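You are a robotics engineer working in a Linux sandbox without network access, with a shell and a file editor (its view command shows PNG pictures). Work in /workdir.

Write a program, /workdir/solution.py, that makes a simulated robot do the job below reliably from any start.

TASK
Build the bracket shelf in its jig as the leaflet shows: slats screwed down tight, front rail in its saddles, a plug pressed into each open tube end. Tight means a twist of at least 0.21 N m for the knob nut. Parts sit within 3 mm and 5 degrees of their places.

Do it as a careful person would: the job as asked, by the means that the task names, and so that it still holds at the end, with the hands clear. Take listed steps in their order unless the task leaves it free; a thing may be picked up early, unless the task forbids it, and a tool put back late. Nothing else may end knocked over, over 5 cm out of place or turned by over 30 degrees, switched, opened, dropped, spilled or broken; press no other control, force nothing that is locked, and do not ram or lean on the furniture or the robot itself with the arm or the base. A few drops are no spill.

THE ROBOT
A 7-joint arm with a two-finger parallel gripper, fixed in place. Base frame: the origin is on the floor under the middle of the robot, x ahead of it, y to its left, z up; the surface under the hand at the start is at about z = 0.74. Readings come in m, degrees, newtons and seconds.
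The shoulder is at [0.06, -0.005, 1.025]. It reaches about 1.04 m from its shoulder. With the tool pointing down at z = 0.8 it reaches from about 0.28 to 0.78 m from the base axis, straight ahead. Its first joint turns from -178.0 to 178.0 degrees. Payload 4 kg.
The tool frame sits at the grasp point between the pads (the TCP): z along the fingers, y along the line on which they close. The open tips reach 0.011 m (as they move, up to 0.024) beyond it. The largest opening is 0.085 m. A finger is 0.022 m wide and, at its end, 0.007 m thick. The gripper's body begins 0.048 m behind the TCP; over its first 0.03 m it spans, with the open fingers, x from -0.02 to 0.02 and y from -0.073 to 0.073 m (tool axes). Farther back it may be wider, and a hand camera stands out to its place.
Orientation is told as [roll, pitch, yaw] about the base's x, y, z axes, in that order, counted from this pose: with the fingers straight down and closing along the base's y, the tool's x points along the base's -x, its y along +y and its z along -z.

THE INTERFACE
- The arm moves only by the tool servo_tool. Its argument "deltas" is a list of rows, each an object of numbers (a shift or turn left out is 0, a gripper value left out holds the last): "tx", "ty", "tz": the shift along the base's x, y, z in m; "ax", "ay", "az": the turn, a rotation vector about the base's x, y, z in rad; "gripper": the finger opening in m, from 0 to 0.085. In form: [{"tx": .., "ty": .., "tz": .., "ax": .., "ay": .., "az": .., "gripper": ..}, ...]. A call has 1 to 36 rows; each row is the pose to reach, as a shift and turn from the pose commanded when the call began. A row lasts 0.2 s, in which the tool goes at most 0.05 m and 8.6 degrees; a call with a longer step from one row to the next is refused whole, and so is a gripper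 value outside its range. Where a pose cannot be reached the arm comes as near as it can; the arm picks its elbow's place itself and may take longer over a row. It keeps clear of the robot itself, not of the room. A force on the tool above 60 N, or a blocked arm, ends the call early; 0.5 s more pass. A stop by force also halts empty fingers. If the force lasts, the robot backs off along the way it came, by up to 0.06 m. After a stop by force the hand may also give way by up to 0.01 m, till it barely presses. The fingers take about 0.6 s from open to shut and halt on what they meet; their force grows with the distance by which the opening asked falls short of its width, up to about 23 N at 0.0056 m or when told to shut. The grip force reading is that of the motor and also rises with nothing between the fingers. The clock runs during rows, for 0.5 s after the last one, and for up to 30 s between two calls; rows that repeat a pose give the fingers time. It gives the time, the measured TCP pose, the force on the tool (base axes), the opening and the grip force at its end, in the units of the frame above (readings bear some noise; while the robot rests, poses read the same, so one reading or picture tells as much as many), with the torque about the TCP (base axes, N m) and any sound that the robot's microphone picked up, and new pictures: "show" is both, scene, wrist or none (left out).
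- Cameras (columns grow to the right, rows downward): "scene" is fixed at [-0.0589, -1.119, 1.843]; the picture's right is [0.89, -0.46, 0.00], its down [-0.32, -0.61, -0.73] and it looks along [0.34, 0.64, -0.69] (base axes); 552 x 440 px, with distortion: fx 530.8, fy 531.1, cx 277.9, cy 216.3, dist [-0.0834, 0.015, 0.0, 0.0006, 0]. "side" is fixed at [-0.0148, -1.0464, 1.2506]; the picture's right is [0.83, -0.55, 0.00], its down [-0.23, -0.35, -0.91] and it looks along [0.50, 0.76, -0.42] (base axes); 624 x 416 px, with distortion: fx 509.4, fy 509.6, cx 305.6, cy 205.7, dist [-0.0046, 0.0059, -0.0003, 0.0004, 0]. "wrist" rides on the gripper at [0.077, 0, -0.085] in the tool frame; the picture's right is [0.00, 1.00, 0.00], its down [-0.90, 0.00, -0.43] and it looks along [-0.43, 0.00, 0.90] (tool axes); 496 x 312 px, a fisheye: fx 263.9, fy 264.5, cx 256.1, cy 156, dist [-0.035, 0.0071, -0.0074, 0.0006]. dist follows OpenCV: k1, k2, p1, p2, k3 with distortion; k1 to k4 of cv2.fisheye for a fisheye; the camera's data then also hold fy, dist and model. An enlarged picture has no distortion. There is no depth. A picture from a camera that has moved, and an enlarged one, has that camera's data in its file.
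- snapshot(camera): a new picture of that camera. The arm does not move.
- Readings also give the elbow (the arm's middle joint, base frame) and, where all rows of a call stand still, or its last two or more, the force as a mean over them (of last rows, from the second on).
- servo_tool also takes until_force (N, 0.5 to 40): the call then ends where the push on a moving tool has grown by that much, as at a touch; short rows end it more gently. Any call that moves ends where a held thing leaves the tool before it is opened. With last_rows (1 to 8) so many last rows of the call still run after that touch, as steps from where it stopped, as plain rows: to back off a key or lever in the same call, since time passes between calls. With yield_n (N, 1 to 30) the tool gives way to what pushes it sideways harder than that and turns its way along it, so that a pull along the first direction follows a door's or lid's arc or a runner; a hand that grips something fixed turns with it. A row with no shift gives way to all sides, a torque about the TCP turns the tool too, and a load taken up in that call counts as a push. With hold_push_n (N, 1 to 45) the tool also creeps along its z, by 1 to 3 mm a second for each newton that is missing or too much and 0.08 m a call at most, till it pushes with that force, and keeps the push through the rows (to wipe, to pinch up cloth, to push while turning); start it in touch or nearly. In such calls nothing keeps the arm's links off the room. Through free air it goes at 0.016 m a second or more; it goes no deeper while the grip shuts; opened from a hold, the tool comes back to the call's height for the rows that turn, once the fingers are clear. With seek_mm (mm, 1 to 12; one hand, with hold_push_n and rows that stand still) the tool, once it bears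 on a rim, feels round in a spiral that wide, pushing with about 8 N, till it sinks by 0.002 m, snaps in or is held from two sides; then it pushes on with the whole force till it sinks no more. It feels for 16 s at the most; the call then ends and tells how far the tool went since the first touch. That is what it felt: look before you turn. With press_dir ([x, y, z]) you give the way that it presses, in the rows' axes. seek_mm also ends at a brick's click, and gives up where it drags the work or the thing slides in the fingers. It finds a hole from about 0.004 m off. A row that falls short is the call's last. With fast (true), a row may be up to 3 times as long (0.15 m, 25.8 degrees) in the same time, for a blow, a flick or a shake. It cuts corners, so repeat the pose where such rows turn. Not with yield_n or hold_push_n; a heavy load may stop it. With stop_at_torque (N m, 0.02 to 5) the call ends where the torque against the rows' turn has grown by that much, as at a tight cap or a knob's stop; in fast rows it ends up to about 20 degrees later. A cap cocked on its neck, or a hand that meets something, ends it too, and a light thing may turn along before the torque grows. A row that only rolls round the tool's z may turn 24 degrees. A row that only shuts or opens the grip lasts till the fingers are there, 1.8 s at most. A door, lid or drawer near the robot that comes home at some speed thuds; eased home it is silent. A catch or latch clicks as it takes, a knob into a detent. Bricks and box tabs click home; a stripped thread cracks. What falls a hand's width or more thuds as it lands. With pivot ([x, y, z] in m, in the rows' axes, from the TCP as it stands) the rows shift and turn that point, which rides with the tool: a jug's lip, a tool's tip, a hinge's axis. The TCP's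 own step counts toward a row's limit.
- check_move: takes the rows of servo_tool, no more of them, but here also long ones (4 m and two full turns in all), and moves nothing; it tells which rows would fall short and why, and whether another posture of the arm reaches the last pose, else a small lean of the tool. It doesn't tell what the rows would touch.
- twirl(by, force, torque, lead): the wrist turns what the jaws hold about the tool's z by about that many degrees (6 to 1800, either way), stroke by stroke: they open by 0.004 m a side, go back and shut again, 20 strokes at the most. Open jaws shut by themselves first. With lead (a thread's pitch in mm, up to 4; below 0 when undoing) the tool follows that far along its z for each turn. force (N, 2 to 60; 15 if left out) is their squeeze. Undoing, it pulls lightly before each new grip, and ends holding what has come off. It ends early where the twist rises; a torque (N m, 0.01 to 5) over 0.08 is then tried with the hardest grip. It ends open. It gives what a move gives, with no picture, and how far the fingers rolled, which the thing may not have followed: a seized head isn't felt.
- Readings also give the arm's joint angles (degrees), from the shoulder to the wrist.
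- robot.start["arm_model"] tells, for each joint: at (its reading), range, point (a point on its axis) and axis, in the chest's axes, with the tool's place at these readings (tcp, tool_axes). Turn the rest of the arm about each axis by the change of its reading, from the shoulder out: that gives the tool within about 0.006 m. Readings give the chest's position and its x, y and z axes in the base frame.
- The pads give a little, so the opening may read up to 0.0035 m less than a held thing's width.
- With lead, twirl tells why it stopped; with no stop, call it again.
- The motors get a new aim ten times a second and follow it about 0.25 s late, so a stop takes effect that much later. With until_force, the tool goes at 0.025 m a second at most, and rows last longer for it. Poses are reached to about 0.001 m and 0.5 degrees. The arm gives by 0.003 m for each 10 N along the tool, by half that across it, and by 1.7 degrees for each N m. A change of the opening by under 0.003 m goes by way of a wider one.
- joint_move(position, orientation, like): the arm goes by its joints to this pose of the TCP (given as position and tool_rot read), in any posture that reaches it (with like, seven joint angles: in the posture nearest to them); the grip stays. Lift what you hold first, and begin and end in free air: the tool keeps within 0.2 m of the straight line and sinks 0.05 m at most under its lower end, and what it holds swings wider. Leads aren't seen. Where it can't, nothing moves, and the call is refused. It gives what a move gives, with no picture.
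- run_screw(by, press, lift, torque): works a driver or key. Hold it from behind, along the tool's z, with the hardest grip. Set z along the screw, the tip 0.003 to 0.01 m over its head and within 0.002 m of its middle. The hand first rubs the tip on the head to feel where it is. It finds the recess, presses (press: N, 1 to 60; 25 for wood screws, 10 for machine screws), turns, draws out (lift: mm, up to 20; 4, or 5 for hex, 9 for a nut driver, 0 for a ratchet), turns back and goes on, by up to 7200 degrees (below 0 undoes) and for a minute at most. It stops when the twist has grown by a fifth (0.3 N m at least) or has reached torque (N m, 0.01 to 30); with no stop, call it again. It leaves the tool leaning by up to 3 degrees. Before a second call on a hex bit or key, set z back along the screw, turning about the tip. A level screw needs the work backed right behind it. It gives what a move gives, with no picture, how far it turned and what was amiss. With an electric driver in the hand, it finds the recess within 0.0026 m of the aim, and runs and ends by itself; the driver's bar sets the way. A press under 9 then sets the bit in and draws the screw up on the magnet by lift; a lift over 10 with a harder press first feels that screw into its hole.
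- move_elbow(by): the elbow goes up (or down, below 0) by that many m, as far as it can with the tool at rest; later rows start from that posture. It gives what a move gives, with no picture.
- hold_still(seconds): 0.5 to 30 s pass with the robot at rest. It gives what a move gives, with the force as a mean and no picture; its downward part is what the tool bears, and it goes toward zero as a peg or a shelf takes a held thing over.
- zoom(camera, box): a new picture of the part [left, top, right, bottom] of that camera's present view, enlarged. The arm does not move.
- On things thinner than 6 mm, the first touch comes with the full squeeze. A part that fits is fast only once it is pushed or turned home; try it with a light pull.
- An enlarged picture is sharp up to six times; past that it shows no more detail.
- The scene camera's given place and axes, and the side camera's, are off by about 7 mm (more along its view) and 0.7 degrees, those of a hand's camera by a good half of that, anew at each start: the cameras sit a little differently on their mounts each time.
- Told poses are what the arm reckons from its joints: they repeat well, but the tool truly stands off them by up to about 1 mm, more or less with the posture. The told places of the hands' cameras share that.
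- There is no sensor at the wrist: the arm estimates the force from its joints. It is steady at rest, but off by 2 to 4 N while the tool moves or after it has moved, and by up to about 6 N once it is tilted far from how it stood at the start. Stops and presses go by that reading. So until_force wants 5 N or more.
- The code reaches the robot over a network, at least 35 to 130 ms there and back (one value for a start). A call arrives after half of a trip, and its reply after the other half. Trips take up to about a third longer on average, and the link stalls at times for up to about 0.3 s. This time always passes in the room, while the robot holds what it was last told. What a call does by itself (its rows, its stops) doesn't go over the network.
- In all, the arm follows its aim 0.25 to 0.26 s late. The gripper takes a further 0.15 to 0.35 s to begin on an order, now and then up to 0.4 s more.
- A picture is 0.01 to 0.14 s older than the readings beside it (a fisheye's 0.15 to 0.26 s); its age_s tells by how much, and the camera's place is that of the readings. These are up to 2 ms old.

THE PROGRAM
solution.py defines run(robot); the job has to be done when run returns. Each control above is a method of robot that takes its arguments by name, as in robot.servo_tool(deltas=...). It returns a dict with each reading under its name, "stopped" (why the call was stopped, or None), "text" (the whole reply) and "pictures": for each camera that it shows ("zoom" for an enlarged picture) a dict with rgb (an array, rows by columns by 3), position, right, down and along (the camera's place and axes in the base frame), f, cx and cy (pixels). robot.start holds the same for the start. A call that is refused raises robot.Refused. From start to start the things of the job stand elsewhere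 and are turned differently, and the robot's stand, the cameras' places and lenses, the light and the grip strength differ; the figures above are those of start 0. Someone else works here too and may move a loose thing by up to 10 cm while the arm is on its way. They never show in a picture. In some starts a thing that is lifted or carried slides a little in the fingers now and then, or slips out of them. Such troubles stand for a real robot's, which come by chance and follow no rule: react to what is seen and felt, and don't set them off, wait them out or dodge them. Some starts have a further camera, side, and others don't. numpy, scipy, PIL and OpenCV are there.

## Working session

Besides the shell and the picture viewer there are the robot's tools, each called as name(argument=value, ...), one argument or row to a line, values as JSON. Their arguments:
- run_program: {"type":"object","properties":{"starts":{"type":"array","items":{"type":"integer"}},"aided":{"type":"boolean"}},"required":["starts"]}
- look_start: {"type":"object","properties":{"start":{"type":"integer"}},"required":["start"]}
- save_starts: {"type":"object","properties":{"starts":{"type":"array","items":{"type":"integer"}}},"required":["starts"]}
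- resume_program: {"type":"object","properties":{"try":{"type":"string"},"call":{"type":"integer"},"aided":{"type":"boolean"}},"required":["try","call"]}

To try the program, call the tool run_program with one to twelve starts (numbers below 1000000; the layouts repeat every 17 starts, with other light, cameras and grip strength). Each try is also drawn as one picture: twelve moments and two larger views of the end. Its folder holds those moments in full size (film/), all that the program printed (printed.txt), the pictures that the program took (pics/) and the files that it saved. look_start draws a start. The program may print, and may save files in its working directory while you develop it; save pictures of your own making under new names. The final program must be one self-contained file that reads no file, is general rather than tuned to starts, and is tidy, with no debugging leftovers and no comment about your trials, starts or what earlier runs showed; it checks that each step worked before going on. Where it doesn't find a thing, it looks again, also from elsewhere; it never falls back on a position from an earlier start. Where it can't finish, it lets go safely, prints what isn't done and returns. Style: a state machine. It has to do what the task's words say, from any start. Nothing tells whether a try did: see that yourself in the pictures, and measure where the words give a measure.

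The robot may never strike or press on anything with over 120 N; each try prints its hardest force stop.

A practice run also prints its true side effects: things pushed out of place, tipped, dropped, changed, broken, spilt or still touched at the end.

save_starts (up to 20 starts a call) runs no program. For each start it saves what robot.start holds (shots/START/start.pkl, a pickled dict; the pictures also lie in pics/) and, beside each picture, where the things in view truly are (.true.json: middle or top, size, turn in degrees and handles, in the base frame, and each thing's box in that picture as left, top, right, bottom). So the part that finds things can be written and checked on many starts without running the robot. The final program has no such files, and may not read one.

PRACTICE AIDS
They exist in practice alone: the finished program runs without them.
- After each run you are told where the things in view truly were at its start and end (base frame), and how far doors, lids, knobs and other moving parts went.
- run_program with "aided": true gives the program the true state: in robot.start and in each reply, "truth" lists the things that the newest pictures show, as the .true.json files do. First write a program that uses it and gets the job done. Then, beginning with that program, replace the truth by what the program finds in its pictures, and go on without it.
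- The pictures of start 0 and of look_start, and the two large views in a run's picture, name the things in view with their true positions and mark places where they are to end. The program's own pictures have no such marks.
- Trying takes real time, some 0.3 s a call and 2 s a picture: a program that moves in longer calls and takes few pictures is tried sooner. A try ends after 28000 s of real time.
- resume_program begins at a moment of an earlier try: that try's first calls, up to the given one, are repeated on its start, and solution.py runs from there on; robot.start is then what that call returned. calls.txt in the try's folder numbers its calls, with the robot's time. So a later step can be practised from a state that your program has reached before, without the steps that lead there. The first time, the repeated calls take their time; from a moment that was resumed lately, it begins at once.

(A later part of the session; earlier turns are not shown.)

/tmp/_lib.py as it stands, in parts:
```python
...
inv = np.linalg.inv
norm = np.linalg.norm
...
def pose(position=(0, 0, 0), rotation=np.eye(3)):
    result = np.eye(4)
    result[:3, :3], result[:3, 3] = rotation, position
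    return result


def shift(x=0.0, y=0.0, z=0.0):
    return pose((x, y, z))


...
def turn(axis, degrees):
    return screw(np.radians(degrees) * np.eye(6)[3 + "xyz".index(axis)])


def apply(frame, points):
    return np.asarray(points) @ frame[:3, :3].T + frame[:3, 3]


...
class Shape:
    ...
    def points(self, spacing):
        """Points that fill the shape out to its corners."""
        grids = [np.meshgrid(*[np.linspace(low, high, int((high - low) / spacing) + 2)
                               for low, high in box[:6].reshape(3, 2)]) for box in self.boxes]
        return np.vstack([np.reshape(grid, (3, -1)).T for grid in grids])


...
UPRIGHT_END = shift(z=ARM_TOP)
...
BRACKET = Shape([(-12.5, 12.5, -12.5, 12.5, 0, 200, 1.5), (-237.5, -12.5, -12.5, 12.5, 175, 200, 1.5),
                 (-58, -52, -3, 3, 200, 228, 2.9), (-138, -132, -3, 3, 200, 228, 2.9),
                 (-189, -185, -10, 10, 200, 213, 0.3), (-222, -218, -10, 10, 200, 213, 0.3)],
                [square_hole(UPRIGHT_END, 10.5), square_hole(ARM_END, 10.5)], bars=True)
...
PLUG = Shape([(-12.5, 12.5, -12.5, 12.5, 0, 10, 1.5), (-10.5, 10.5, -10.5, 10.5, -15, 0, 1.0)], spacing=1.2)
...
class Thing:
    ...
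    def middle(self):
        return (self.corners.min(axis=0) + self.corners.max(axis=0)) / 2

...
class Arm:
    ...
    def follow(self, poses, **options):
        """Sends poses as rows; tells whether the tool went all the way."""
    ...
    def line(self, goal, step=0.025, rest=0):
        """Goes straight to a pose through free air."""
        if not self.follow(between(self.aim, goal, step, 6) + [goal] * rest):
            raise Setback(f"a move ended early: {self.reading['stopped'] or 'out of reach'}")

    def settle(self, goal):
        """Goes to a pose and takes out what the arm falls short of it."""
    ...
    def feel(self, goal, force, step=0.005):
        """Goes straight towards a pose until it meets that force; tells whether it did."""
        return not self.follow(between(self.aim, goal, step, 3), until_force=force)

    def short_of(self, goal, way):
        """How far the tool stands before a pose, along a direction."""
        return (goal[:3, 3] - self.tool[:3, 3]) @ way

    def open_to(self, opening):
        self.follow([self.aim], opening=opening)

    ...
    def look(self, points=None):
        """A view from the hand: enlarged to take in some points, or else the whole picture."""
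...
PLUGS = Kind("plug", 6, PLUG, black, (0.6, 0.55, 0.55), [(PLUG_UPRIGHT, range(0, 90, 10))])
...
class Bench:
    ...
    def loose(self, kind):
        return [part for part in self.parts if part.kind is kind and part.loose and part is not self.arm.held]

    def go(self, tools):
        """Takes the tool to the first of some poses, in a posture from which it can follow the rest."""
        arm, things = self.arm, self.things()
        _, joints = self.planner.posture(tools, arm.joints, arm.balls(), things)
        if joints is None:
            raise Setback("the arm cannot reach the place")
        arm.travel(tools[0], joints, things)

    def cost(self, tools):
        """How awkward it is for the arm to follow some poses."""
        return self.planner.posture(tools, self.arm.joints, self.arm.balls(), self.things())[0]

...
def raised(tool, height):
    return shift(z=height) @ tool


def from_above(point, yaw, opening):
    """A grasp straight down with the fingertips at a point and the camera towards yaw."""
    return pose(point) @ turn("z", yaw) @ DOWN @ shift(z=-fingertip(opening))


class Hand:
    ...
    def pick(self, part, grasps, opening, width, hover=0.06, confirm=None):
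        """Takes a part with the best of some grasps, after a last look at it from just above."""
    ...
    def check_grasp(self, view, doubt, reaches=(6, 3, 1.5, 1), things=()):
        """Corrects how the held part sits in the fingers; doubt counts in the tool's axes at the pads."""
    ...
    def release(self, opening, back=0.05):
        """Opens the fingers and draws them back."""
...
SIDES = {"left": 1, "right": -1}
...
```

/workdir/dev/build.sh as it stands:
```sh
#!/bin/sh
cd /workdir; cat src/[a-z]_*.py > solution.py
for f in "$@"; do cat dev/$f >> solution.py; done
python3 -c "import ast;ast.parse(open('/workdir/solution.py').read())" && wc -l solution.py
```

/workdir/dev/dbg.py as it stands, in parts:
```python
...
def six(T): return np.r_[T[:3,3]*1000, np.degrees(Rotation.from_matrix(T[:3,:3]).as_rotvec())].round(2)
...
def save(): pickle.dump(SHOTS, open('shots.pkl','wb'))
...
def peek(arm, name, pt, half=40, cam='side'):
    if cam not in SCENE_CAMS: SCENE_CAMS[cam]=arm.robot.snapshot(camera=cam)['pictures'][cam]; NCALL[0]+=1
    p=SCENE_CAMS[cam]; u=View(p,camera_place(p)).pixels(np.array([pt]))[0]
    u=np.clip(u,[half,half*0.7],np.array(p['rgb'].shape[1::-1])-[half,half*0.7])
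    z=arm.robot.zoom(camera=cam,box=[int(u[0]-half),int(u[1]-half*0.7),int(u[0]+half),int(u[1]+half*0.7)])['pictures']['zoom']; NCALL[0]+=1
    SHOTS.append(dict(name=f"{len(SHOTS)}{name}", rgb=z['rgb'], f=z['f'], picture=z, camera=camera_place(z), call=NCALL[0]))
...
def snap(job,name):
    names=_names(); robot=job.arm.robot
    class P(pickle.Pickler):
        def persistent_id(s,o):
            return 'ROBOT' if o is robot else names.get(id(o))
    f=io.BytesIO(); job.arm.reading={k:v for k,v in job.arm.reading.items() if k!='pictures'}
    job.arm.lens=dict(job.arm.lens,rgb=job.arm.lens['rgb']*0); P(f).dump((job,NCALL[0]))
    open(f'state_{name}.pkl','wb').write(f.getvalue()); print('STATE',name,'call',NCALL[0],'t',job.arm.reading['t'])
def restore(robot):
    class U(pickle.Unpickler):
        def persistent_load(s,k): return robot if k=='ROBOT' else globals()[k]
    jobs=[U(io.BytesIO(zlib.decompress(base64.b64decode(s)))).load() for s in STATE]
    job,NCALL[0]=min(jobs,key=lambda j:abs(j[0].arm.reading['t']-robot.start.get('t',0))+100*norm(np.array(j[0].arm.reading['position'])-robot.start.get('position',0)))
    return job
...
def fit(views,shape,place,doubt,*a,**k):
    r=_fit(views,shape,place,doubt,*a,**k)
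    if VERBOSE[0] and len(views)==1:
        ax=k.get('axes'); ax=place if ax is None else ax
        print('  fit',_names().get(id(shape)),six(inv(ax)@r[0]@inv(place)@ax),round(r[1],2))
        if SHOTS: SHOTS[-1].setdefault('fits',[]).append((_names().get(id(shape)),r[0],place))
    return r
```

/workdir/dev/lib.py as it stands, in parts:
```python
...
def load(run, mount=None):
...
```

```bash
cd /workdir; cat src/f_bench.py
```

```text
# ---------------------------------------------------------------- the bench and what lies on it

TABLE = shift(z=0.74)


def blue(tint):
    return ramp(-tint[..., 1] - tint[..., 2], -0.2, 0.5)


# The cues below take tints that are counted from the bench top's.

def steel(tint):
    warmth = tint[..., 1] + tint[..., 2]
    return np.minimum(ramp(warmth, -0.1, -0.3), ramp(warmth, -0.85, -0.6))


def pine(tint):
    return ramp(tint[..., 2], 0.04, 0.13)


def red(tint):
    return ramp(tint[..., 1], 0.2, 0.5)


def black(tint):
    return np.minimum(ramp(tint[..., 0], -0.3, -0.6), steel(tint - 0.05))


def paper(tint):
    return np.minimum(ramp(tint[..., 1] + tint[..., 2], -0.05, -0.2), ramp(tint[..., 0], -0.4, -0.1))


class Kind:
    """A kind of part: its shape, its looks, and the ways it can lie, each with the turns to try."""

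    def __init__(self, name, count, shape, cue, tone, rests):
        self.name, self.count, self.shape, self.cue, self.tone, self.rests = name, count, shape, cue, np.array(tone), rests


PLUG_UPRIGHT = shift(z=0.021)
PLUG_LYING = shift(z=0.0125) @ turn("y", 90)

BRACKETS = Kind("bracket", 2, BRACKET, steel, WARMER,
                [(shift(0.11, 0.11 * face, 0.0125) @ turn("x", 90 * face), range(0, 360, 3)) for face in (-1, 1)])
SLATS = Kind("slat", 2, SLAT, pine, (0, -0.2, -0.9), [(np.eye(4), range(0, 180, 2))])
RAILS = Kind("rail", 1, RAIL, steel, WARMER, [(np.eye(4), range(0, 180, 2))])
KNOBS = Kind("knob", 4, KNOB, red, LESS_RED, [(np.eye(4), [0])])
PLUGS = Kind("plug", 6, PLUG, black, (0.6, 0.55, 0.55), [(PLUG_UPRIGHT, range(0, 90, 10))])
KINDS = BRACKETS, SLATS, RAILS, KNOBS, PLUGS


class Part(Thing):
    """A part of the shelf; it is loose until it has been brought to the jig."""

    def __init__(self, kind, place):
        super().__init__(kind.shape, place)
        self.kind, self.loose = kind, True


class Bench:
    """Knows where things are, finds out by looking, and takes the hand about among them."""

    def __init__(self, arm):
        self.arm, self.planner = arm, arm.planner
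        self.jig, self.top, self.walls = (Thing(shape, np.eye(4)) for shape in (JIG, BENCH, WALLS))
        self.fixtures, self.parts = [self.jig, self.top, self.walls], []
        self.wood = None

    def things(self, *left_out):
        return [thing for thing in self.fixtures + self.parts if thing is not self.arm.held and thing not in left_out]

    def loose(self, kind):
        return [part for part in self.parts if part.kind is kind and part.loose and part is not self.arm.held]

    def go(self, tools):
        """Takes the tool to the first of some poses, in a posture from which it can follow the rest."""
        arm, things = self.arm, self.things()
        _, joints = self.planner.posture(tools, arm.joints, arm.balls(), things)
        if joints is None:
            raise Setback("the arm cannot reach the place")
        arm.travel(tools[0], joints, things)

    def cost(self, tools):
        """How awkward it is for the arm to follow some poses."""
        return self.planner.posture(tools, self.arm.joints, self.arm.balls(), self.things())[0]

    def look_at(self, target, distance, yaws, leans, points=None):
        """A view of a place from the handiest of some directions, or None if none can be reached."""
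        tools = [viewpoint(target, distance, yaw, lean) for yaw in yaws for lean in leans]
        gaps = self.planner.hand_gap(tools, self.arm.balls(), self.things())
        costs = [self.cost([tool]) if gap > 0.02 else np.inf for tool, gap in zip(tools, gaps)]
        if not np.isfinite(min(costs)):
            return None
        self.go([tools[np.argmin(costs)]])
        return self.arm.look(points)

    def tour(self):
        """Views of the jig from all sides and of the whole bench top."""
        stops = (((-0.075, 0, 0.08), 0.36, (180,), (20, 30)), ((-0.10, -0.42, 0), 0.40, (-135, -90, -45), (0, 12)),
                 ((-0.06, -0.20, 0), 0.40, (-135, -90, -45), (0, 12)), ((-0.075, 0, 0.08), 0.32, (-110, -90), (15, 25)),
                 ((-0.24, -0.05, 0), 0.40, (-90, -45, 0), (0, 12)), ((-0.075, 0, 0.08), 0.34, (-20, 0, 20), (-20, -10, 0)),
                 ((-0.12, 0.42, 0), 0.40, (-45, 0, 45), (0, 12)), ((-0.10, 0.22, 0), 0.40, (0, 45), (0, 12)),
                 ((-0.075, 0, 0.08), 0.32, (45, 65), (15, 25)))
        unseen = Thing(UNSEEN, self.jig.place)
        self.fixtures.append(unseen)
        try:
            views = [self.look_at(self.jig.place @ pose(point), *way) for point, *way in stops]
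        finally:
            self.fixtures.remove(unseen)
        return [view for view in views if view]

    def place_jig(self, place):
        self.jig.place = self.top.place = self.walls.place = place

    def spot_jig(self, picture):
        """Finds about where the jig stands from a picture of the whole scene."""
        view = View(picture, camera_place(picture))
        found = Plan([view], TABLE, (0, 1.0, -0.9, 0.6), 0.011, 0.006).search(blue, JIG, np.eye(4), range(0, 360, 5), band=0.015)
        if not found:
            raise Setback("the jig is not in sight")
        turned = [found[0][1] @ about((-0.078, 0, 0), turn("z", angle)) for angle in (0, 90, 180, 270)]
        self.place_jig(max((cover(view, blue(tints(view.rgb)), JIG, place) for place in turned), key=lambda pair: pair[0])[1])

    def calibrate(self, views):
        """Finds the jig exactly, and how the hand camera sits: the jig tells its turn, the fingers its shift."""
        place = cover(views[0], blue(tints(views[0].rgb)), JIG, self.jig.place)[1]
        place, agreement, error = fit(views, JIG, place, (10, 10, 1, 0, 0, 2), (15, 10, 6, 4, 2), WARMER,
                                      mount_doubt=(4, 4, 5, 0.5, 0.5, 0.5))
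        for _ in range(3):
            fingers = [View(view.picture, MOUNT @ self.arm.mount_error @ error) for view in views]
            shifted = fit(fingers, pad_edges(self.arm.opening), np.eye(4), np.zeros(6), (2, 1, 0.7), BRIGHTER,
                          mount_doubt=(2, 2, 2, 0, 0, 0))[2]
            for view in views:
                view.camera = view.camera @ shifted
            place, agreement, turned = fit(views, JIG, place, (3, 3, 3, 0.1, 0.1, 1), (3, 1.5, 1.5), WARMER,
                                           mount_doubt=(0, 0, 0, 0.5, 0.5, 0.5))
            error = error @ shifted @ turned
        if agreement < 0.5:
            raise Setback("the jig is not where the scene camera shows it")
        self.place_jig(place)
        self.arm.mount_error = self.arm.mount_error @ error

    def find_leaflet(self, views):
        plan = Plan(views, self.jig.place, BENCH_AREA, 0, 0.004, [self.jig])
        self.wood = np.median(plan.tints[plan.seen], axis=0)
        feet = plan.search(lambda tint: paper(tint - self.wood), LEAFLET_FOOT, np.eye(4), range(-30, 31, 2), band=0.012)
        fits = [fit(views, LEAFLET, foot @ LEAFLET_LEAN, (10, 10, 0, 0, 2, 3), (20, 10, 5, 3), things=[self.jig], axes=foot)
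                for _, foot in feet[:5]]
        place, agreement, _ = max(fits, key=lambda result: result[1], default=(None, 0, None))
        if agreement > 0.45:
            self.fixtures.append(Thing(LEAFLET, place))

    def standing(self, *left_out):
        """What rises far enough from the bench to hide things."""
        return [thing for thing in self.things(self.top, self.walls, *left_out)
                if thing.corners[:, 2].max() > self.jig.place[2, 3] + 0.06]

    def refine(self, part, views, doubt=3.0):
        """Corrects the place of a part that lies on something level; gives the agreement."""
        views = sorted(views, key=lambda view: norm(view.camera[:3, 3] - part.middle))[:3]
        spin = 30 if part.kind is KNOBS else 4
        place, agreement, _ = fit(views, part.shape, part.place, (doubt, doubt, 0.7, 0, 0, spin), (1.5 * doubt, doubt, 2, 1.2, 1),
                                  part.kind.tone, self.standing(part), axes=pose(part.middle, self.jig.place[:3, :3]))
        if agreement > 0.45:
            part.place = place
        return agreement

    def find_parts(self, views, kinds=KINDS, area=BENCH_AREA):
        """Adds the parts that lie in an area and are not yet known."""
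        plan = Plan(views, self.jig.place, area, 0.02, 0.003, self.standing())
        for kind in kinds:
            found = [pair for rest, turns in kind.rests
                     for pair in plan.search(lambda tint: kind.cue(tint - self.wood), kind.shape, rest, turns)]
            for score, place in sorted(found, key=lambda pair: -pair[0]):
                part = Part(kind, place)
                points = apply(place, kind.shape.points(0.008))
                overlap = max((np.mean(other.shape.distance(apply(inv(other.place), points)) < 0.002) for other in self.parts), default=0)
                if sum(other.kind is kind for other in self.parts) == kind.count or score < 0.45:
                    break
                if overlap < 0.15 and self.refine(part, views, 4.0) > 0.45:
                    self.parts.append(part)

    def survey(self):
        """Looks over the whole bench and finds the loose parts anew; the first time, the jig and the leaflet too."""
        self.arm.open_to(0.085)
        views = self.tour()
        if len(views) < 4:
            raise Setback("the bench cannot be looked over")
        first = self.wood is None
        if first:
            self.calibrate(views)
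            self.find_leaflet(views)
        self.parts = [part for part in self.parts if not part.loose]
        self.find_parts(views)
        if first:
            self.fixtures += [Thing(PEDESTAL, plug.place) for plug in self.loose(PLUGS)]
```

```bash
cd /workdir; cat src/g_job.py; cat dev/dbg.py dev/lib.py dev/res.py dev/show.py dev/x2.py
```

```text
# ---------------------------------------------------------------- handling parts

def raised(tool, height):
    return shift(z=height) @ tool


def from_above(point, yaw, opening):
    """A grasp straight down with the fingertips at a point and the camera towards yaw."""
    return pose(point) @ turn("z", yaw) @ DOWN @ shift(z=-fingertip(opening))


class Hand:
    """Picks parts up, keeps an eye on them, and lets them go."""

    def __init__(self, arm, bench):
        self.arm, self.bench = arm, bench

    def choose(self, part, grasps, opening, width, hover):
        """The best of some (grasp, penalty) pairs: clear of other things and handy for the arm."""
        bench, balls, options = self.bench, hand_balls(opening), []
        for grasp, penalty in grasps:
            tool = part.place @ grasp
            way = [tool @ shift(z=-back) for back in (hover, 0.6 * hover, 0.03, 0.015, 0)]
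            gap = min(bench.planner.hand_gap(way, balls, bench.things(part, bench.top)).min(),
                      bench.planner.hand_gap([tool], hand_balls(width), bench.things(part, bench.top))[0])
            if gap > 1.2 * MM:
                options.append((penalty + 60 / (gap / MM + 1), way, grasp))
        best = np.inf, None
        for penalty, way, grasp in sorted(options, key=lambda option: option[0]):
            if penalty < best[0]:
                best = min(best, (penalty + bench.cost([way[0], way[-1], raised(way[-1], 0.06)]), grasp), key=lambda pair: pair[0])
        if best[1] is None:
            raise Setback(f"the {part.kind.name} cannot be reached")
        return best[1]

    def pick(self, part, grasps, opening, width, hover=0.06, confirm=None):
        """Takes a part with the best of some grasps, after a last look at it from just above."""
        arm, bench = self.arm, self.bench
        grasp = self.choose(part, grasps, opening, width, hover)
        arm.open_to(opening)
        tool = part.place @ grasp
        bench.go([tool @ shift(z=-hover), tool, raised(tool, 0.06)])
        view = arm.look(part.corners)
        if (confirm(view) if confirm else bench.refine(part, [view], 2.5)) < 0.45:
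            raise Setback(f"the {part.kind.name} is no longer where it was seen")
        tool = part.place @ grasp
        arm.line(tool @ shift(z=-0.035))
        if arm.feel(tool, 10):
            raise Setback(f"the fingers met something beside the {part.kind.name}")
        arm.settle(tool)
        arm.open_to(0)
        if not -0.004 < arm.opening - width < 0.002:
            raise Setback(f"the fingers shut to {arm.opening / MM:.0f} mm on the {part.kind.name}")
        arm.held, arm.grasp = part, inv(part.place) @ arm.tool
        arm.line(raised(arm.aim, 0.05), step=0.012)

    def check_grasp(self, view, doubt, reaches=(6, 3, 1.5, 1), things=()):
        """Corrects how the held part sits in the fingers; doubt counts in the tool's axes at the pads."""
        arm, part = self.arm, self.arm.held
        place, agreement, _ = fit([view], part.shape, arm.aim @ inv(arm.grasp), doubt, reaches, things=things,
                                  axes=arm.aim @ shift(z=0.015))
        if agreement < 0.3:
            raise Setback(f"the {part.kind.name} has shifted in the fingers")
        arm.grasp = inv(place) @ arm.aim
        part.place = place

    def release(self, opening, back=0.05):
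        """Opens the fingers and draws them back."""
        arm = self.arm
        arm.held.place = arm.tool @ inv(arm.grasp)
        arm.open_to(opening)
        arm.held = None
        arm.line(arm.aim @ shift(z=-back), step=0.015)


# ---------------------------------------------------------------- the job

SIDES = {"left": 1, "right": -1}


class Job:
    def __init__(self, robot):
        self.arm = Arm(robot)
        self.bench = Bench(self.arm)
        self.hand = Hand(self.arm, self.bench)
        self.built = {}

    def socket(self, side):
        return self.bench.jig.place @ shift(0, SIDES[side] * 0.11, 0.012)

    def get_to_know(self):
        self.bench.spot_jig(self.arm.robot.start["pictures"]["scene"])
        self.bench.survey()

    def fetch_bracket(self):
        """Takes a bracket by its side and stands it in a fork of the jig, where it can be taken from above."""
        arm, bench = self.arm, self.bench
        part = min(bench.loose(BRACKETS), key=lambda part: norm(part.middle - bench.jig.middle))
        face = np.sign(part.place[2, 1])
        rest = (bench.jig.place @ shift(-0.171, face * 0.11, 0.198) @ turn("z", face * 12) @ turn("y", 5)
                @ shift(0.12, 0, -0.175))
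        grasps = [shift(-0.076, -face * 0.0095, 0.1875) @ turn("x", -90 * face) @ from_above((0, 0, 0), yaw, 0.025) for yaw in (0, 180)]
        self.hand.pick(part, [(grasp, bench.cost([raised(rest @ grasp, 0.06), rest @ grasp])) for grasp in grasps], 0.045, 0.025, hover=0.1)
        bench.go([raised(rest @ arm.grasp, 0.06), rest @ arm.grasp])
        self.hand.check_grasp(arm.look(), (3, 0.3, 2, 0.5, 3, 0.5), things=[bench.jig])
        goal = rest @ arm.grasp
        arm.line(raised(goal, 0.012))
        if not arm.feel(raised(goal, -0.005), 10) or arm.short_of(goal, (0, 0, -1)) > 0.005:
            raise Setback("the bracket did not come down in the fork")
        part.loose = False
        self.hand.release(0.05)
        arm.line(raised(arm.aim, 0.1))
        return part

    def seat_bracket(self, part, side):
        arm, bench, seat = self.arm, self.bench, self.socket(side)

        def confirm(view):
            part.place, agreement, _ = fit([view], BRACKET, part.place, (3, 3, 1, 2, 2, 3), (8, 5, 3, 1.5, 1), things=[bench.jig],
                                           axes=part.place @ shift(-0.12, 0, 0.175))
            return agreement

        self.hand.pick(part, [(from_above((-0.076, 0, 0.179), 0, 0.025), 0)], 0.06, 0.025, hover=0.09, confirm=confirm)
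        hover = seat @ shift(-0.025, 0, 0.05) @ arm.grasp
        arm.line(hover) if apart(arm.aim, hover)[0] < 0.1 else bench.go([hover, seat @ arm.grasp])
        self.hand.check_grasp(arm.look(), (3, 0.3, 2, 0.3, 2, 0.3), things=[bench.jig])
        leaning = about((0, 0, 0.1875), turn("y", -1.5))
        arm.line(seat @ shift(-0.015, 0, 0.034) @ arm.grasp)
        arm.settle(seat @ shift(-0.0015, 0, 0.034) @ leaning @ arm.grasp)
        arm.feel(seat @ shift(-0.0015, 0, 0.016) @ leaning @ arm.grasp, 15) or arm.feel(seat @ shift(z=-0.002) @ arm.grasp, 15)
        if arm.short_of(seat @ arm.grasp, (0, 0, -1)) > 0.003:
            raise Setback("the bracket's foot did not go into its socket")
        self.hand.release(0.045, back=0.09)
        part.place = seat
        agreement = confirm(arm.look(part.corners))
        print("seated", six(inv(seat) @ part.place), agreement)
        part.place = seat
        self.built[side] = part



import pickle, time
np.set_printoptions(precision=4, suppress=True, linewidth=170)
SHOTS = []
def xyh(T): return np.r_[T[:3,3]*1000, heading(T)].round(2)
def six(T): return np.r_[T[:3,3]*1000, np.degrees(Rotation.from_matrix(T[:3,:3]).as_rotvec())].round(2)
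def tail(r): return ' | '.join(l[:200] for l in r['text'].split('\n') if l.strip() and (':' not in l[:16] or any(k in l for k in ('stop','press','sound','heard'))) and not l.startswith('joints allow'))
_look = Arm.look
def _rec(self, *a, **k):
    v = _look(self, *a, **k)
    SHOTS.append(dict(name=f"{len(SHOTS)}", rgb=v.picture['rgb'], f=v.picture['f'], picture={k_:x for k_,x in v.picture.items()}, camera=v.camera.copy(), mount=self.mount_error.copy(), tool=self.aim.copy(), opening=self.opening, t=self.reading['t'], call=NCALL[0]))
    return v
Arm.look = _rec
_call = Arm.call
NCALL=[0]
VERBOSE=[True]
def _logged(self, control, **k):
    r = _call(self, control, **k); NCALL[0]+=1
    if VERBOSE[0] and 'position' in r:
        opts={a:b for a,b in k.items() if a not in('deltas','position','orientation','like')}
        print(f"  [{NCALL[0]}] {control[:5]} {len(k.get('deltas',[])) or ''} {opts or ''} t={r['t']} p={np.round(np.array(r['position'])*1000,1).tolist()} F={r['ft_force']} w={r['gripper_width']*1000:.1f}".replace(', ',' '), tail(r))
    return r
Arm.call = _logged
def save(): pickle.dump(SHOTS, open('shots.pkl','wb'))
SCENE_CAMS={}
def peek(arm, name, pt, half=40, cam='side'):
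    if cam not in SCENE_CAMS: SCENE_CAMS[cam]=arm.robot.snapshot(camera=cam)['pictures'][cam]; NCALL[0]+=1
    p=SCENE_CAMS[cam]; u=View(p,camera_place(p)).pixels(np.array([pt]))[0]
    u=np.clip(u,[half,half*0.7],np.array(p['rgb'].shape[1::-1])-[half,half*0.7])
    z=arm.robot.zoom(camera=cam,box=[int(u[0]-half),int(u[1]-half*0.7),int(u[0]+half),int(u[1]+half*0.7)])['pictures']['zoom']; NCALL[0]+=1
    SHOTS.append(dict(name=f"{len(SHOTS)}{name}", rgb=z['rgb'], f=z['f'], picture=z, camera=camera_place(z), call=NCALL[0]))
import io, base64, zlib
def _names():
    return {id(v):k for k,v in globals().items() if isinstance(v,(type,Shape,Kind)) or callable(v) and getattr(v,'__globals__',None) is globals()}
def snap(job,name):
    names=_names(); robot=job.arm.robot
    class P(pickle.Pickler):
        def persistent_id(s,o):
            return 'ROBOT' if o is robot else names.get(id(o))
    f=io.BytesIO(); job.arm.reading={k:v for k,v in job.arm.reading.items() if k!='pictures'}
    job.arm.lens=dict(job.arm.lens,rgb=job.arm.lens['rgb']*0); P(f).dump((job,NCALL[0]))
    open(f'state_{name}.pkl','wb').write(f.getvalue()); print('STATE',name,'call',NCALL[0],'t',job.arm.reading['t'])
def restore(robot):
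    class U(pickle.Unpickler):
        def persistent_load(s,k): return robot if k=='ROBOT' else globals()[k]
    jobs=[U(io.BytesIO(zlib.decompress(base64.b64decode(s)))).load() for s in STATE]
    job,NCALL[0]=min(jobs,key=lambda j:abs(j[0].arm.reading['t']-robot.start.get('t',0))+100*norm(np.array(j[0].arm.reading['position'])-robot.start.get('position',0)))
    return job
_fit=fit
def fit(views,shape,place,doubt,*a,**k):
    r=_fit(views,shape,place,doubt,*a,**k)
    if VERBOSE[0] and len(views)==1:
        ax=k.get('axes'); ax=place if ax is None else ax
        print('  fit',_names().get(id(shape)),six(inv(ax)@r[0]@inv(place)@ax),round(r[1],2))
        if SHOTS: SHOTS[-1].setdefault('fits',[]).append((_names().get(id(shape)),r[0],place))
    return r
import glob, pickle, json, time, sys
src = "".join(open(f).read() for f in sorted(glob.glob('/workdir/src/[a-y]_*.py')))
open('/tmp/_lib.py','w').write(src)
exec(compile(src, '/tmp/_lib.py', 'exec'))
np.set_printoptions(precision=4, suppress=True, linewidth=170)
sys.path.insert(0,'/workdir/dev')
from mont import mont
def start(k): return pickle.load(open(f'/workdir/shots/{k}/start.pkl','rb'))
def truth(k):
    seen=[]
    for f in glob.glob(f'/workdir/shots/{k}/pics/*.true.json'):
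        for t in json.load(open(f))['things']:
            if not any(s['name']==t['name'] and s['centre']==t['centre'] for s in seen): seen.append(t)
    return seen
def xyh(T): return np.r_[T[:3,3]*1000, heading(T)].round(2)
def six(T): return np.r_[T[:3,3]*1000, np.degrees(Rotation.from_matrix(T[:3,:3]).as_rotvec())].round(2)
def draw(view, items, scale=1, things=()):
    im=np.ascontiguousarray(view.picture['rgb'])
    if scale!=1: im=cv2.resize(im,None,fx=scale,fy=scale,interpolation=cv2.INTER_CUBIC)
    else: im=im.copy()
    for shape,place in items:
        m=Match(view,shape,place,0.001,np.zeros(3),things)
        if m.count:
            for u in ((view.pixels(apply(place,m.points))+0.5)*scale-0.5).round().astype(int):
                if 0<=u[0]<im.shape[1] and 0<=u[1]<im.shape[0]: im[u[1],u[0]]=(0,255,0)
    return im
def load(run, mount=None):
    S=pickle.load(open(f'/workdir/runs/{run}/shots.pkl','rb')); V=[]
    for s in S:
        if 'tool' in s:
            cam=s['camera'] if mount is None else s['camera']@inv(s['mount'])@mount
            v=View(s['picture'],cam,Thing(hand_shape(s['opening']),s['tool'])); v.tool=s['tool']; v.opening=s['opening']
        else: v=View(s['picture'],s['camera'])
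        v.name=s['name']; V.append(v)
    return V
def coarse(run):
    l=[l for l in open(f'/workdir/runs/{run}/printed.txt') if l.startswith('coarse')][0]
    a=[float(x) for x in l.split('[')[1].split(']')[0].split()]
    return shift(*np.array(a[:3])*MM)@turn('z',a[3])
def edge_report(items, shape, reach=2.5, tone=np.zeros(3), least=8):
    """items: (view, place). Prints per straight edge the median outward miss in mm."""
    groups={}
    for vi,(view,place) in enumerate(items):
        m=Match(view,shape,place,reach*MM,tone,())
        if m.count<5: continue
        from scipy.spatial import cKDTree
        e=shape.edges[m.index]
        d=norm(view.camera[:3,3]-apply(place,m.points),axis=1)
        miss=-m.misses(place)/view.focal[0]*d*1000
        for row,x,c,imp in zip(e,miss,m.clear,m.importance):
            if c<0.8 or imp<0.9: continue
            ax=np.abs(np.cross(row[3:6],row[6:9]))
            key=tuple('-' if ax[i]>0.99 else f'{row[i]*1000:.1f}' for i in range(3)) if ax.max()>0.99 and np.abs(row[3:9]).sum()<2.01 else ('round',f'{row[0]*100:.0f}' if abs(row[0])>0.03 else '',f'{row[2]*1000:.0f}')
            groups.setdefault(key+('hole' if row[10] else '',),{}).setdefault(vi,[]).append(x)
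    for k,g in sorted(groups.items()):
        if sum(map(len,g.values()))>=least: print(' '.join(f'{x:>7}' for x in k),' '.join(f'{vi}:{np.median(v):+.2f}' for vi,v in g.items() if len(v)>1))
import sys,base64,zlib,re
out=[]
for a in sys.argv[1:]:
    run,name=a.split(':')
    out.append(base64.b64encode(zlib.compress(open(f'/workdir/runs/{run}/state_{name}.pkl','rb').read())).decode())
    print(run,[l.strip() for l in open(f'/workdir/runs/{run}/printed.txt') if l.startswith(f'STATE {name} ')])
open('/workdir/dev/state.py','w').write(f"\nSTATE={out!r}\n")
exec(open('/workdir/dev/lib.py').read())
# usage: show.py cols scale run:idx,idx ... (idx may be negative or a:b); suffix n for no overlay
cols=int(sys.argv[1]); scale=float(sys.argv[2]); ims=[]; names=[]
for a in sys.argv[3:]:
    run,sel=a.split(':',1); S=pickle.load(open(f'/workdir/runs/{run}/shots.pkl','rb')); V=load(run)
    for t in sel.split(','):
        plain=t.endswith('n'); t=t.rstrip('n')
        idx=range(len(S))[slice(*[int(x) if x else None for x in t.split(':')])] if ':' in t else [int(t)%len(S)]
        for i in idx:
            items=[] if plain else [(globals()[n],p) for n,p,_ in S[i].get('fits',[]) if n in globals()]
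            ims.append(draw(V[i],items,scale)); names.append(f"{run[:3]}/{run.split('start')[1]} #{S[i]['name']} c{S[i]['call']}")
mont(ims,cols,names)

def run(robot):
    job=Job(robot); VERBOSE[0]=False
    try:
        job.get_to_know(); print('jig',six(job.bench.jig.place),six(job.arm.mount_error),[p.kind.name[0] for p in job.bench.parts],len(job.bench.fixtures)); snap(job,'survey'); VERBOSE[0]=True
        for side in SIDES:
            job.seat_bracket(job.fetch_bracket(),side); snap(job,side)
    finally:
        save()
```

View /workdir/start0/pics/000_side.png

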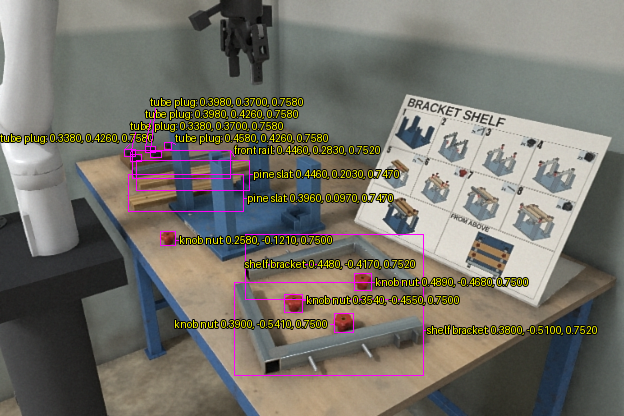

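```bash
cd /workdir; ls runs/017_start0 runs/017_start0/film; tail -60 runs/017_start0/printed.txt; python3 -c "
import json
for t in json.load(open('shots/0/pics/000_scene.true.json'))['things']: print(t)
" | cut -c1-330
```

```text
runs/017_start0:
calls.txt
film
film.png
pics
printed.txt
shots.pkl
solution.py
state_left.pkl
state_right.pkl
state_survey.pkl

runs/017_start0/film:
00_0s.png
01_14s.png
02_34s.png
03_51s.png
04_66s.png
05_82s.png
06_93s.png
07_110s.png
08_123s.png
09_138s.png
10_165s.png
11_174s.png
  [70] servo 3  t=98.5 p=[441.8 7.5 984.8] F=[-1.4 1.3 -5.2] w=24.8 
  [71] servo 4 {'until_force': 15} t=99.9 p=[442.1 7.6 966.8] F=[-0.9 2.1 -4.2] w=24.8 
  [72] servo 4 {'until_force': 15} t=101.3 p=[443.3 7.4 951.5] F=[-1.3 0.8 -3.6] w=24.8 
  [73] servo 1  t=102.5 p=[443.8 7.5 951.1] F=[-1.2 -0.2 1.9] w=44.8 
  [74] servo 6  t=104.2 p=[447.1 6.9 1041.3] F=[-1.2 -0.2 0.0] w=44.8 
  [75] servo 1  t=105.0 p=[447.1 6.9 1040.8] F=[-1.2 -0.3 0.1] w=44.8 
  fit BRACKET [-2.92 -0.02 -0.83  0.99  3.7  -0.13] 0.86
seated [-14.47   2.83  -8.2    0.99   3.7   -0.13] 0.8593654015450428
STATE left call 76 t 105.0
  [77] servo 1  t=106.0 p=[447.1 6.9 1040.8] F=[-1.4 -0.3 0.2] w=44.8 
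  [78] joint   t=110.2 p=[503.0 -277.8 974.0] F=[-1.3 2.5 1.6] w=44.8 
  [79] joint   t=114.2 p=[326.3 -573.7 866.1] F=[1.3 1.5 0.8] w=44.8 
  [80] servo 1  t=114.9 p=[326.6 -573.4 866.5] F=[1.4 1.7 0.8] w=44.8 
  fit BRACKET [ 0.4   0.64  0.12 -0.   -0.   -0.08] 0.75
  [82] servo 3  t=116.2 p=[326.3 -572.4 800.3] F=[0.4 2.2 2.2] w=44.8 
  [83] servo 7 {'until_force': 10} t=118.2 p=[326.7 -572.3 765.4] F=[-0.2 0.6 0.9] w=44.8 
  [84] servo 2  t=119.2 p=[326.9 -572.6 766.0] F=[-0.1 0.4 0.9] w=44.8 
  [85] servo 2  t=120.1 p=[327.0 -572.7 766.1] F=[-0.2 -0.3 -0.1] w=44.8 
  [86] servo 2  t=121.1 p=[326.2 -572.7 765.6] F=[0.1 1.1 -1.4] w=44.8 
  [87] servo 1  t=123.0 p=[326.2 -572.6 765.6] F=[0.0 0.2 -0.3] w=24.8 
  [88] servo 5  t=124.5 p=[325.9 -572.3 815.2] F=[-1.6 2.1 -7.0] w=24.8 
  [89] joint   t=126.2 p=[335.8 -592.1 904.2] F=[0.0 1.3 -6.3] w=24.8 
  [90] joint   t=131.1 p=[418.3 -358.6 869.4] F=[-0.2 -1.6 -6.5] w=24.8 
  [91] joint   t=135.6 p=[389.6 -235.4 1039.7] F=[-1.0 -2.3 -6.2] w=24.8 
  [92] joint   t=136.7 p=[389.0 -235.0 1006.1] F=[-1.4 -3.5 -6.1] w=24.8 
  [93] servo 1  t=137.4 p=[389.1 -235.0 1006.2] F=[-1.9 -3.1 -6.1] w=24.8 
  fit BRACKET [ 0.2   0.08 -0.27  0.34 -1.72  0.2 ] 0.93
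  [95] servo 2  t=138.5 p=[389.5 -234.8 957.9] F=[-1.6 -3.2 -5.4] w=24.8 
  [96] servo 4 {'until_force': 10} t=140.1 p=[389.7 -234.4 946.9] F=[-1.2 -2.6 -2.9] w=24.8 stopped in row 4: the force on the tool changed by as much as was asked; the commanded pose now lies on the row's line, as far along as the tool got
  [97] servo 1  t=141.3 p=[389.3 -235.1 947.1] F=[-1.8 -3.7 1.3] w=49.6 
  [98] servo 4  t=142.7 p=[376.4 -283.5 947.0] F=[-1.1 -3.1 0.6] w=49.6 
  [99] servo 4  t=144.0 p=[376.3 -283.6 1047.0] F=[-2.2 -6.0 -0.9] w=49.6 
  [100] servo 1  t=145.2 p=[376.3 -283.5 1047.1] F=[-2.0 -5.7 -0.9] w=60.8 
  [101] joint   t=146.9 p=[375.5 -266.2 1125.9] F=[-0.6 -3.0 -0.1] w=60.8 
  [102] joint   t=150.6 p=[382.2 -211.9 1163.1] F=[0.2 1.7 0.3] w=60.8 
  [103] joint   t=152.0 p=[401.7 -223.9 1051.2] F=[-0.1 0.6 1.2] w=60.8 
  [104] servo 1  t=152.8 p=[401.6 -223.9 1051.2] F=[0.2 0.9 1.2] w=60.8 
  fit BRACKET [-1.61  0.44 -1.81 -0.07  2.83  0.47] 0.87
  [106] servo 3  t=154.1 p=[397.9 -221.7 992.0] F=[-0.4 3.1 -0.3] w=60.8 
  [107] servo 8 {'until_force': 10} t=156.3 p=[393.4 -221.1 957.2] F=[-1.4 0.7 1.5] w=60.8 
  [108] servo 2  t=157.2 p=[393.5 -221.1 957.6] F=[-1.0 0.8 2.0] w=60.8 
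  [109] servo 2  t=158.2 p=[392.9 -220.6 957.3] F=[-0.1 2.2 1.8] w=60.8 
  [110] servo 2  t=159.2 p=[393.8 -221.0 957.3] F=[0.4 2.4 0.6] w=60.8 
  [111] servo 1  t=160.5 p=[393.8 -221.0 957.7] F=[0.7 2.8 0.5] w=24.8 
  [112] servo 5  t=162.1 p=[393.4 -221.1 1007.6] F=[-1.5 0.8 -5.7] w=24.8 
  [113] servo 3  t=163.3 p=[418.6 -212.4 1004.1] F=[-0.8 1.5 -5.9] w=24.8 
  [114] servo 1  t=164.0 p=[418.3 -212.4 1004.3] F=[-1.0 1.9 -5.4] w=24.8 
  fit BRACKET [ 0.32 -0.24 -1.37 -0.03  1.79  0.11] 0.91
  [116] servo 1  t=164.9 p=[428.5 -212.6 986.6] F=[-0.2 2.5 -6.0] w=24.8 
  [117] servo 3  t=166.1 p=[441.4 -212.5 985.0] F=[-0.1 0.4 -4.6] w=24.8 
  [118] servo 2  t=167.0 p=[441.5 -212.6 984.9] F=[-0.2 1.0 -4.7] w=24.8 
  [119] servo 2  t=168.0 p=[441.3 -212.7 984.9] F=[-0.2 1.1 -4.6] w=24.8 
  [120] servo 4 {'until_force': 15} t=169.4 p=[440.8 -212.3 966.5] F=[0.6 1.3 -5.4] w=24.8 
  [121] servo 4 {'until_force': 15} t=170.7 p=[442.9 -212.7 951.6] F=[-3.2 -0.1 -2.2] w=24.8 
  [122] servo 1  t=171.9 p=[443.3 -212.6 950.8] F=[-1.9 -0.2 0.2] w=44.8 
  [123] servo 6  t=173.7 p=[446.2 -213.0 1041.4] F=[-0.4 1.5 1.2] w=44.8 
  [124] servo 1  t=174.4 p=[445.8 -212.8 1040.8] F=[-0.7 1.4 1.4] w=44.8 
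  fit BRACKET [-2.78 -0.7  -0.79  0.51  3.71  0.05] 0.88
seated [-14.36   1.01  -8.18   0.51   3.71   0.05] 0.8828782067898974
STATE right call 125 t 174.4
{'name': 'shelf bracket', 'centre': [0.448, -0.417, 0.752], 'size': [0.025, 0.25, 0.228], 'yaw': 170.0, 'tilt': 90, 'foot_top_z': [0.74, 0.765], 'box': [268, 258, 389, 322]}
{'name': 'shelf bracket', 'centre': [0.38, -0.51, 0.752], 'size': [0.025, 0.25, 0.228], 'yaw': 159.0, 'tilt': 90, 'foot_top_z': [0.74, 0.765], 'box': [259, 300, 380, 379]}
{'name': 'pine slat', 'centre': [0.396, 0.097, 0.747], 'size': [0.3, 0.055, 0.015], 'yaw': -2.0, 'tilt': 0, 'foot_top_z': [0.74, 0.755], 'box': [179, 170, 274, 209]}
{'name': 'pine slat', 'centre': [0.446, 0.203, 0.747], 'size': [0.3, 0.055, 0.015], 'yaw': -5.0, 'tilt': 0, 'foot_top_z': [0.74, 0.755], 'box': [183, 150, 274, 183]}
{'name': 'front rail', 'centre': [0.446, 0.283, 0.752], 'size': [0.278, 0.025, 0.025], 'yaw': -1.0, 'tilt': 0, 'foot_top_z': [0.74, 0.765], 'box': [179, 137, 258, 167]}
{'name': 'knob nut', 'centre': [0.258, -0.121, 0.75], 'size': [0.03, 0.029, 0.021], 'yaw': 43.0, 'tilt': 0, 'foot_top_z': [0.74, 0.761], 'box': [207, 241, 218, 251]}
{'name': 'knob nut', 'centre': [0.489, -0.468, 0.75], 'size': [0.03, 0.029, 0.021], 'yaw': -84.0, 'tilt': 0, 'foot_top_z': [0.74, 0.761], 'box': [342, 298, 354, 311]}
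{'name': 'knob nut', 'centre': [0.354, -0.455, 0.75], 'size': [0.03, 0.029, 0.021], 'yaw': -56.0, 'tilt': 0, 'foot_top_z': [0.74, 0.761], 'box': [293, 313, 305, 327]}
{'name': 'knob nut', 'centre': [0.39, -0.541, 0.75], 'size': [0.03, 0.029, 0.021], 'yaw': -108.0, 'tilt': 0, 'foot_top_z': [0.74, 0.761], 'box': [323, 335, 336, 347]}
{'name': 'tube plug', 'centre': [0.338, 0.426, 0.758], 'size': [0.025, 0.025, 0.025], 'yaw': -90.0, 'tilt': 0, 'foot_top_z': [0.746, 0.771], 'box': [171, 131, 180, 139]}
{'name': 'tube plug', 'centre': [0.338, 0.37, 0.758], 'size': [0.025, 0.025, 0.025], 'yaw': -90.0, 'tilt': 0, 'foot_top_z': [0.746, 0.771], 'box': [176, 140, 185, 147]}
{'name': 'tube plug', 'centre': [0.398, 0.426, 0.758], 'size': [0.025, 0.025, 0.025], 'yaw': -90.0, 'tilt': 0, 'foot_top_z': [0.746, 0.771], 'box': [187, 127, 196, 135]}
{'name': 'tube plug', 'centre': [0.398, 0.37, 0.758], 'size': [0.025, 0.025, 0.025], 'yaw': -90.0, 'tilt': 0, 'foot_top_z': [0.746, 0.771], 'box': [193, 135, 201, 143]}
{'name': 'tube plug', 'centre': [0.458, 0.426, 0.758], 'size': [0.025, 0.025, 0.025], 'yaw': -90.0, 'tilt': 0, 'foot_top_z': [0.746, 0.771], 'box': [203, 123, 211, 130]}
{'name': 'tube plug', 'centre': [0.458, 0.37, 0.758], 'size': [0.025, 0.025, 0.025], 'yaw': -90.0, 'tilt': 0, 'foot_top_z': [0.746, 0.771], 'box': [209, 131, 217, 138]}
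```

View /workdir/runs/017_start0/film/11_174s.png

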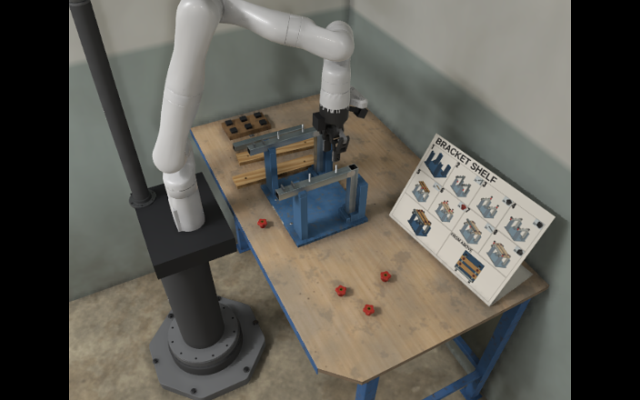

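```bash
cd /workdir; ls pics | head -50; ls -t pics | head -5
```

```text
leafA.png
leafB.png
m.png
m1.png
scenes0.png
scenes1.png
scenes2.png
m.png
m1.png
scenes2.png
scenes1.png
scenes0.png
```

```bash
cd /workdir; python3 dev/res.py 017_start0:right; cat > dev/x3.py <<'EOF'

def run(robot):
    job=restore(robot); arm,bench,hand=job.arm,job.bench,job.hand
    try:
        for side in SIDES:
            br=job.built[side]
            plug=min(bench.loose(PLUGS),key=lambda p:norm(p.middle[:2]))
            hand.pick(plug,[(from_above((0,0,0.002),yaw,0.025),0) for yaw in (0,90,180,270)],0.042,0.025,hover=0.05)
            def goals(): return [br.place@UPRIGHT_END@turn('z',a) for a in (0,90,180,270)]
            k=int(np.argmin([bench.cost([raised(g@arm.grasp,0.04),g@arm.grasp]) for g in goals()]))
            g=goals()[k]@arm.grasp
            bench.go([g@shift(-0.025,0,-0.03),g])
            v=arm.look(np.vstack([apply(goals()[k],PLUG.points(1)),apply(arm.aim@inv(arm.grasp),PLUG.points(1))]))
            hand.check_grasp(v,(2,0.3,1,0.5,3,0.5),(3,2,1,0.7))
            br.place,ag,_=fit([v],BRACKET,br.place,(2,2,0.7,0,0,0),(3,2,1,0.7),things=[plug],axes=br.place@UPRIGHT_END)
            g=goals()[k]@arm.grasp
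            arm.line(raised(g,0.02)); arm.settle(raised(g,0.018))
            arm.look(apply(goals()[k],PLUG.points(1)*1.5)); peek(arm,'a',g[:3,3],30)
            touched=arm.feel(raised(g,0.0),6,step=0.003); print('short',arm.short_of(g,(0,0,-1)))
            arm.look(apply(goals()[k],PLUG.points(1)*1.5)); peek(arm,'b',g[:3,3],30)
            arm.follow([arm.aim]*10,hold_push_n=20,seek_mm=4); print(arm.reading['text']); arm.aim=arm.tool; print('short',arm.short_of(g,(0,0,-1)),six(inv(g)@arm.tool))
            arm.look(apply(goals()[k],PLUG.points(1)*1.5)); peek(arm,'c',g[:3,3],30)
            hand.release(0.04,back=0.04); plug.loose=False
            arm.open_to(0)
            top=from_above((0,0,0.01),0,0); top=pose(apply(goals()[k],top[:3,3]),g[:3,:3])
            arm.line(raised(top,0.018))
            for f in (10,10,10,10):
                arm.feel(raised(top,-0.015),f,step=0.002); print('short',arm.short_of(top,(0,0,-1))); peek(arm,'d',g[:3,3],30)
                if abs(arm.reading['ft_force'][2])>35: break
            arm.line(raised(top,0.04)); arm.open_to(0.06)
            arm.look(apply(goals()[k],PLUG.points(1)*1.5)); snap(job,'plug'+side)
    finally:
        save()
EOF
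dev/build.sh dbg.py state.py x3.py
```

```text
017_start0 ['STATE right call 125 t 174.4']
1190 solution.py
```

resume_program(
  try="017_start0",
  call=125,
)

```text
start 0: the program ran to its end; ended at 268 s after 93 calls; force stops 0; side effects: none; picture: runs/018_start0/film.png
truly, at the start (base frame, m): shelf bracket middle [0.448, -0.417, 0.752], turned 170.0 degrees; shelf bracket middle [0.38, -0.51, 0.752], turned 159.0 degrees; pine slat middle [0.396, 0.097, 0.747], turned -2.0 degrees; pine slat middle [0.446, 0.203, 0.747], turned -5.0 degrees; front rail middle [0.446, 0.283, 0.752], turned -1.0 degrees; knob nut middle [0.258, -0.121, 0.75], turned 43.0 degrees; knob nut middle [0.489, -0.468, 0.75], turned -84.0 degrees; knob nut middle [0.354, -0.455, 0.75], turned -56.0 degrees; knob nut middle [0.39, -0.541, 0.75], turned -108.0 degrees; tube plug middle [0.338, 0.426, 0.758], turned -90.0 degrees; tube plug middle [0.338, 0.37, 0.758], turned -90.0 degrees; tube plug middle [0.398, 0.426, 0.758], turned -90.0 degrees; tube plug middle [0.398, 0.37, 0.758], turned -90.0 degrees; tube plug middle [0.458, 0.426, 0.758], turned -90.0 degrees; tube plug middle [0.458, 0.37, 0.758], turned -90.0 degrees
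truly, at the end (base frame, m): shelf bracket middle [0.405, 0.008, 0.866], turned -90.0 degrees; shelf bracket middle [0.405, -0.212, 0.866], turned -90.0 degrees; pine slat middle [0.396, 0.097, 0.747], turned -2.0 degrees; pine slat middle [0.446, 0.203, 0.747], turned -5.0 degrees; front rail middle [0.446, 0.283, 0.752], turned -1.0 degrees; knob nut middle [0.258, -0.121, 0.75], turned 43.0 degrees; knob nut middle [0.489, -0.468, 0.75], turned -84.0 degrees; knob nut middle [0.354, -0.455, 0.75], turned -56.0 degrees; knob nut middle [0.39, -0.541, 0.75], turned -108.0 degrees; tube plug middle [0.517, -0.212, 0.951], turned -180.0 degrees; tube plug middle [0.517, 0.008, 0.951], turned -180.0 degrees; tube plug middle [0.398, 0.426, 0.758], turned -90.0 degrees; tube plug middle [0.398, 0.37, 0.758], turned -90.0 degrees; tube plug middle [0.458, 0.426, 0.758], turned -90.0 degrees; tube plug middle [0.458, 0.37, 0.758], turned -90.0 degrees; shelf leaflet middle [0.758, -0.455, 0.873], turned -82.0 degrees
row 8: it sank and bears again, or is held from two sides; the commanded pose is now the measured one
t: 251.2
position: [0.518, -0.2113, 0.9766]
tool_rot: [-0.2, 1.6, 90.1]
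ft_force: [2.1, 1.7, 2.0]
mean force: [-0.09, 3.59, 12.38]
ft_torque: [-0.18, 0.14, 0.18]
gripper_width: 0.0248
grip_force: 23.0
joint angles: [-22.5, 29.0, 2.6, 80.9, 0.1, 69.3, -65.3]
elbow: [0.2461, -0.083, 1.3929]
joints allow a turn about the tool's z of: [160.0, -290.0]
the tool went since the first touch: [0.0001, -0.0002, -0.0009]
chest position: [-0.0001, 0.0002, 1.0248]
chest axes: [[1.0, 0.0, 0.0], [0.0, 1.0, 0.0], [0.0, 0.0, 1.0]]
heard: snap
stopped in row 8: it sank and bears again, or is held from two sides; the commanded pose is now the measured one
short -0.00029755966479505513 [ 0.13  0.23  0.3   0.03 -1.33 -0.12]
  [200] servo 1  t=252.0 p=[518.0 -211.3 976.6] F=[1.4 1.7 2.1] w=24.8 
  [203] servo 1  t=253.3 p=[518.0 -211.3 976.6] F=[1.2 1.3 1.3] w=40.0 
  [204] servo 3  t=254.4 p=[518.4 -210.1 1016.4] F=[1.0 2.0 -1.1] w=40.0 
  [205] servo 1  t=255.8 p=[518.4 -210.1 1016.5] F=[1.5 2.1 -1.3] w=0.0 
  [206] servo 1  t=256.6 p=[518.0 -211.2 1003.2] F=[0.8 2.1 1.0] w=0.0 
  [207] servo 17 {'until_force': 10} t=259.4 p=[518.5 -211.5 987.7] F=[-1.2 1.4 3.8] w=0.0 stopped in row 12: the force on the tool changed by as much as was asked; the commanded pose now lies on the row's line, as far along as the tool got
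short 0.002963354826591935
  [209] servo 9 {'until_force': 10} t=261.0 p=[518.8 -211.6 987.7] F=[-0.9 0.8 3.3] w=0.0 stopped in row 5: the force on the tool changed by as much as was asked; the commanded pose now lies on the row's line, as far along as the tool got
short 0.002963354826591935
  [211] servo 9 {'until_force': 10} t=262.7 p=[518.6 -211.6 987.8] F=[-0.1 1.2 2.7] w=0.0 stopped in row 5: the force on the tool changed by as much as was asked; the commanded pose now lies on the row's line, as far along as the tool got
short 0.003063354826591924
  [213] servo 10 {'until_force': 10} t=264.3 p=[518.6 -211.6 987.7] F=[-1.1 2.1 2.6] w=0.0 stopped in row 5: the force on the tool changed by as much as was asked; the commanded pose now lies on the row's line, as far along as the tool got
short 0.002963354826591935
  [215] servo 2  t=265.4 p=[516.9 -211.4 1025.6] F=[-1.1 0.4 0.5] w=0.0 
  [216] servo 1  t=266.7 p=[516.9 -211.4 1025.2] F=[-0.6 -0.1 0.9] w=60.0 
  [217] servo 1  t=267.5 p=[516.9 -211.4 1025.2] F=[-0.7 -0.2 1.1] w=60.0 
STATE plugright call 218 t 267.5
```

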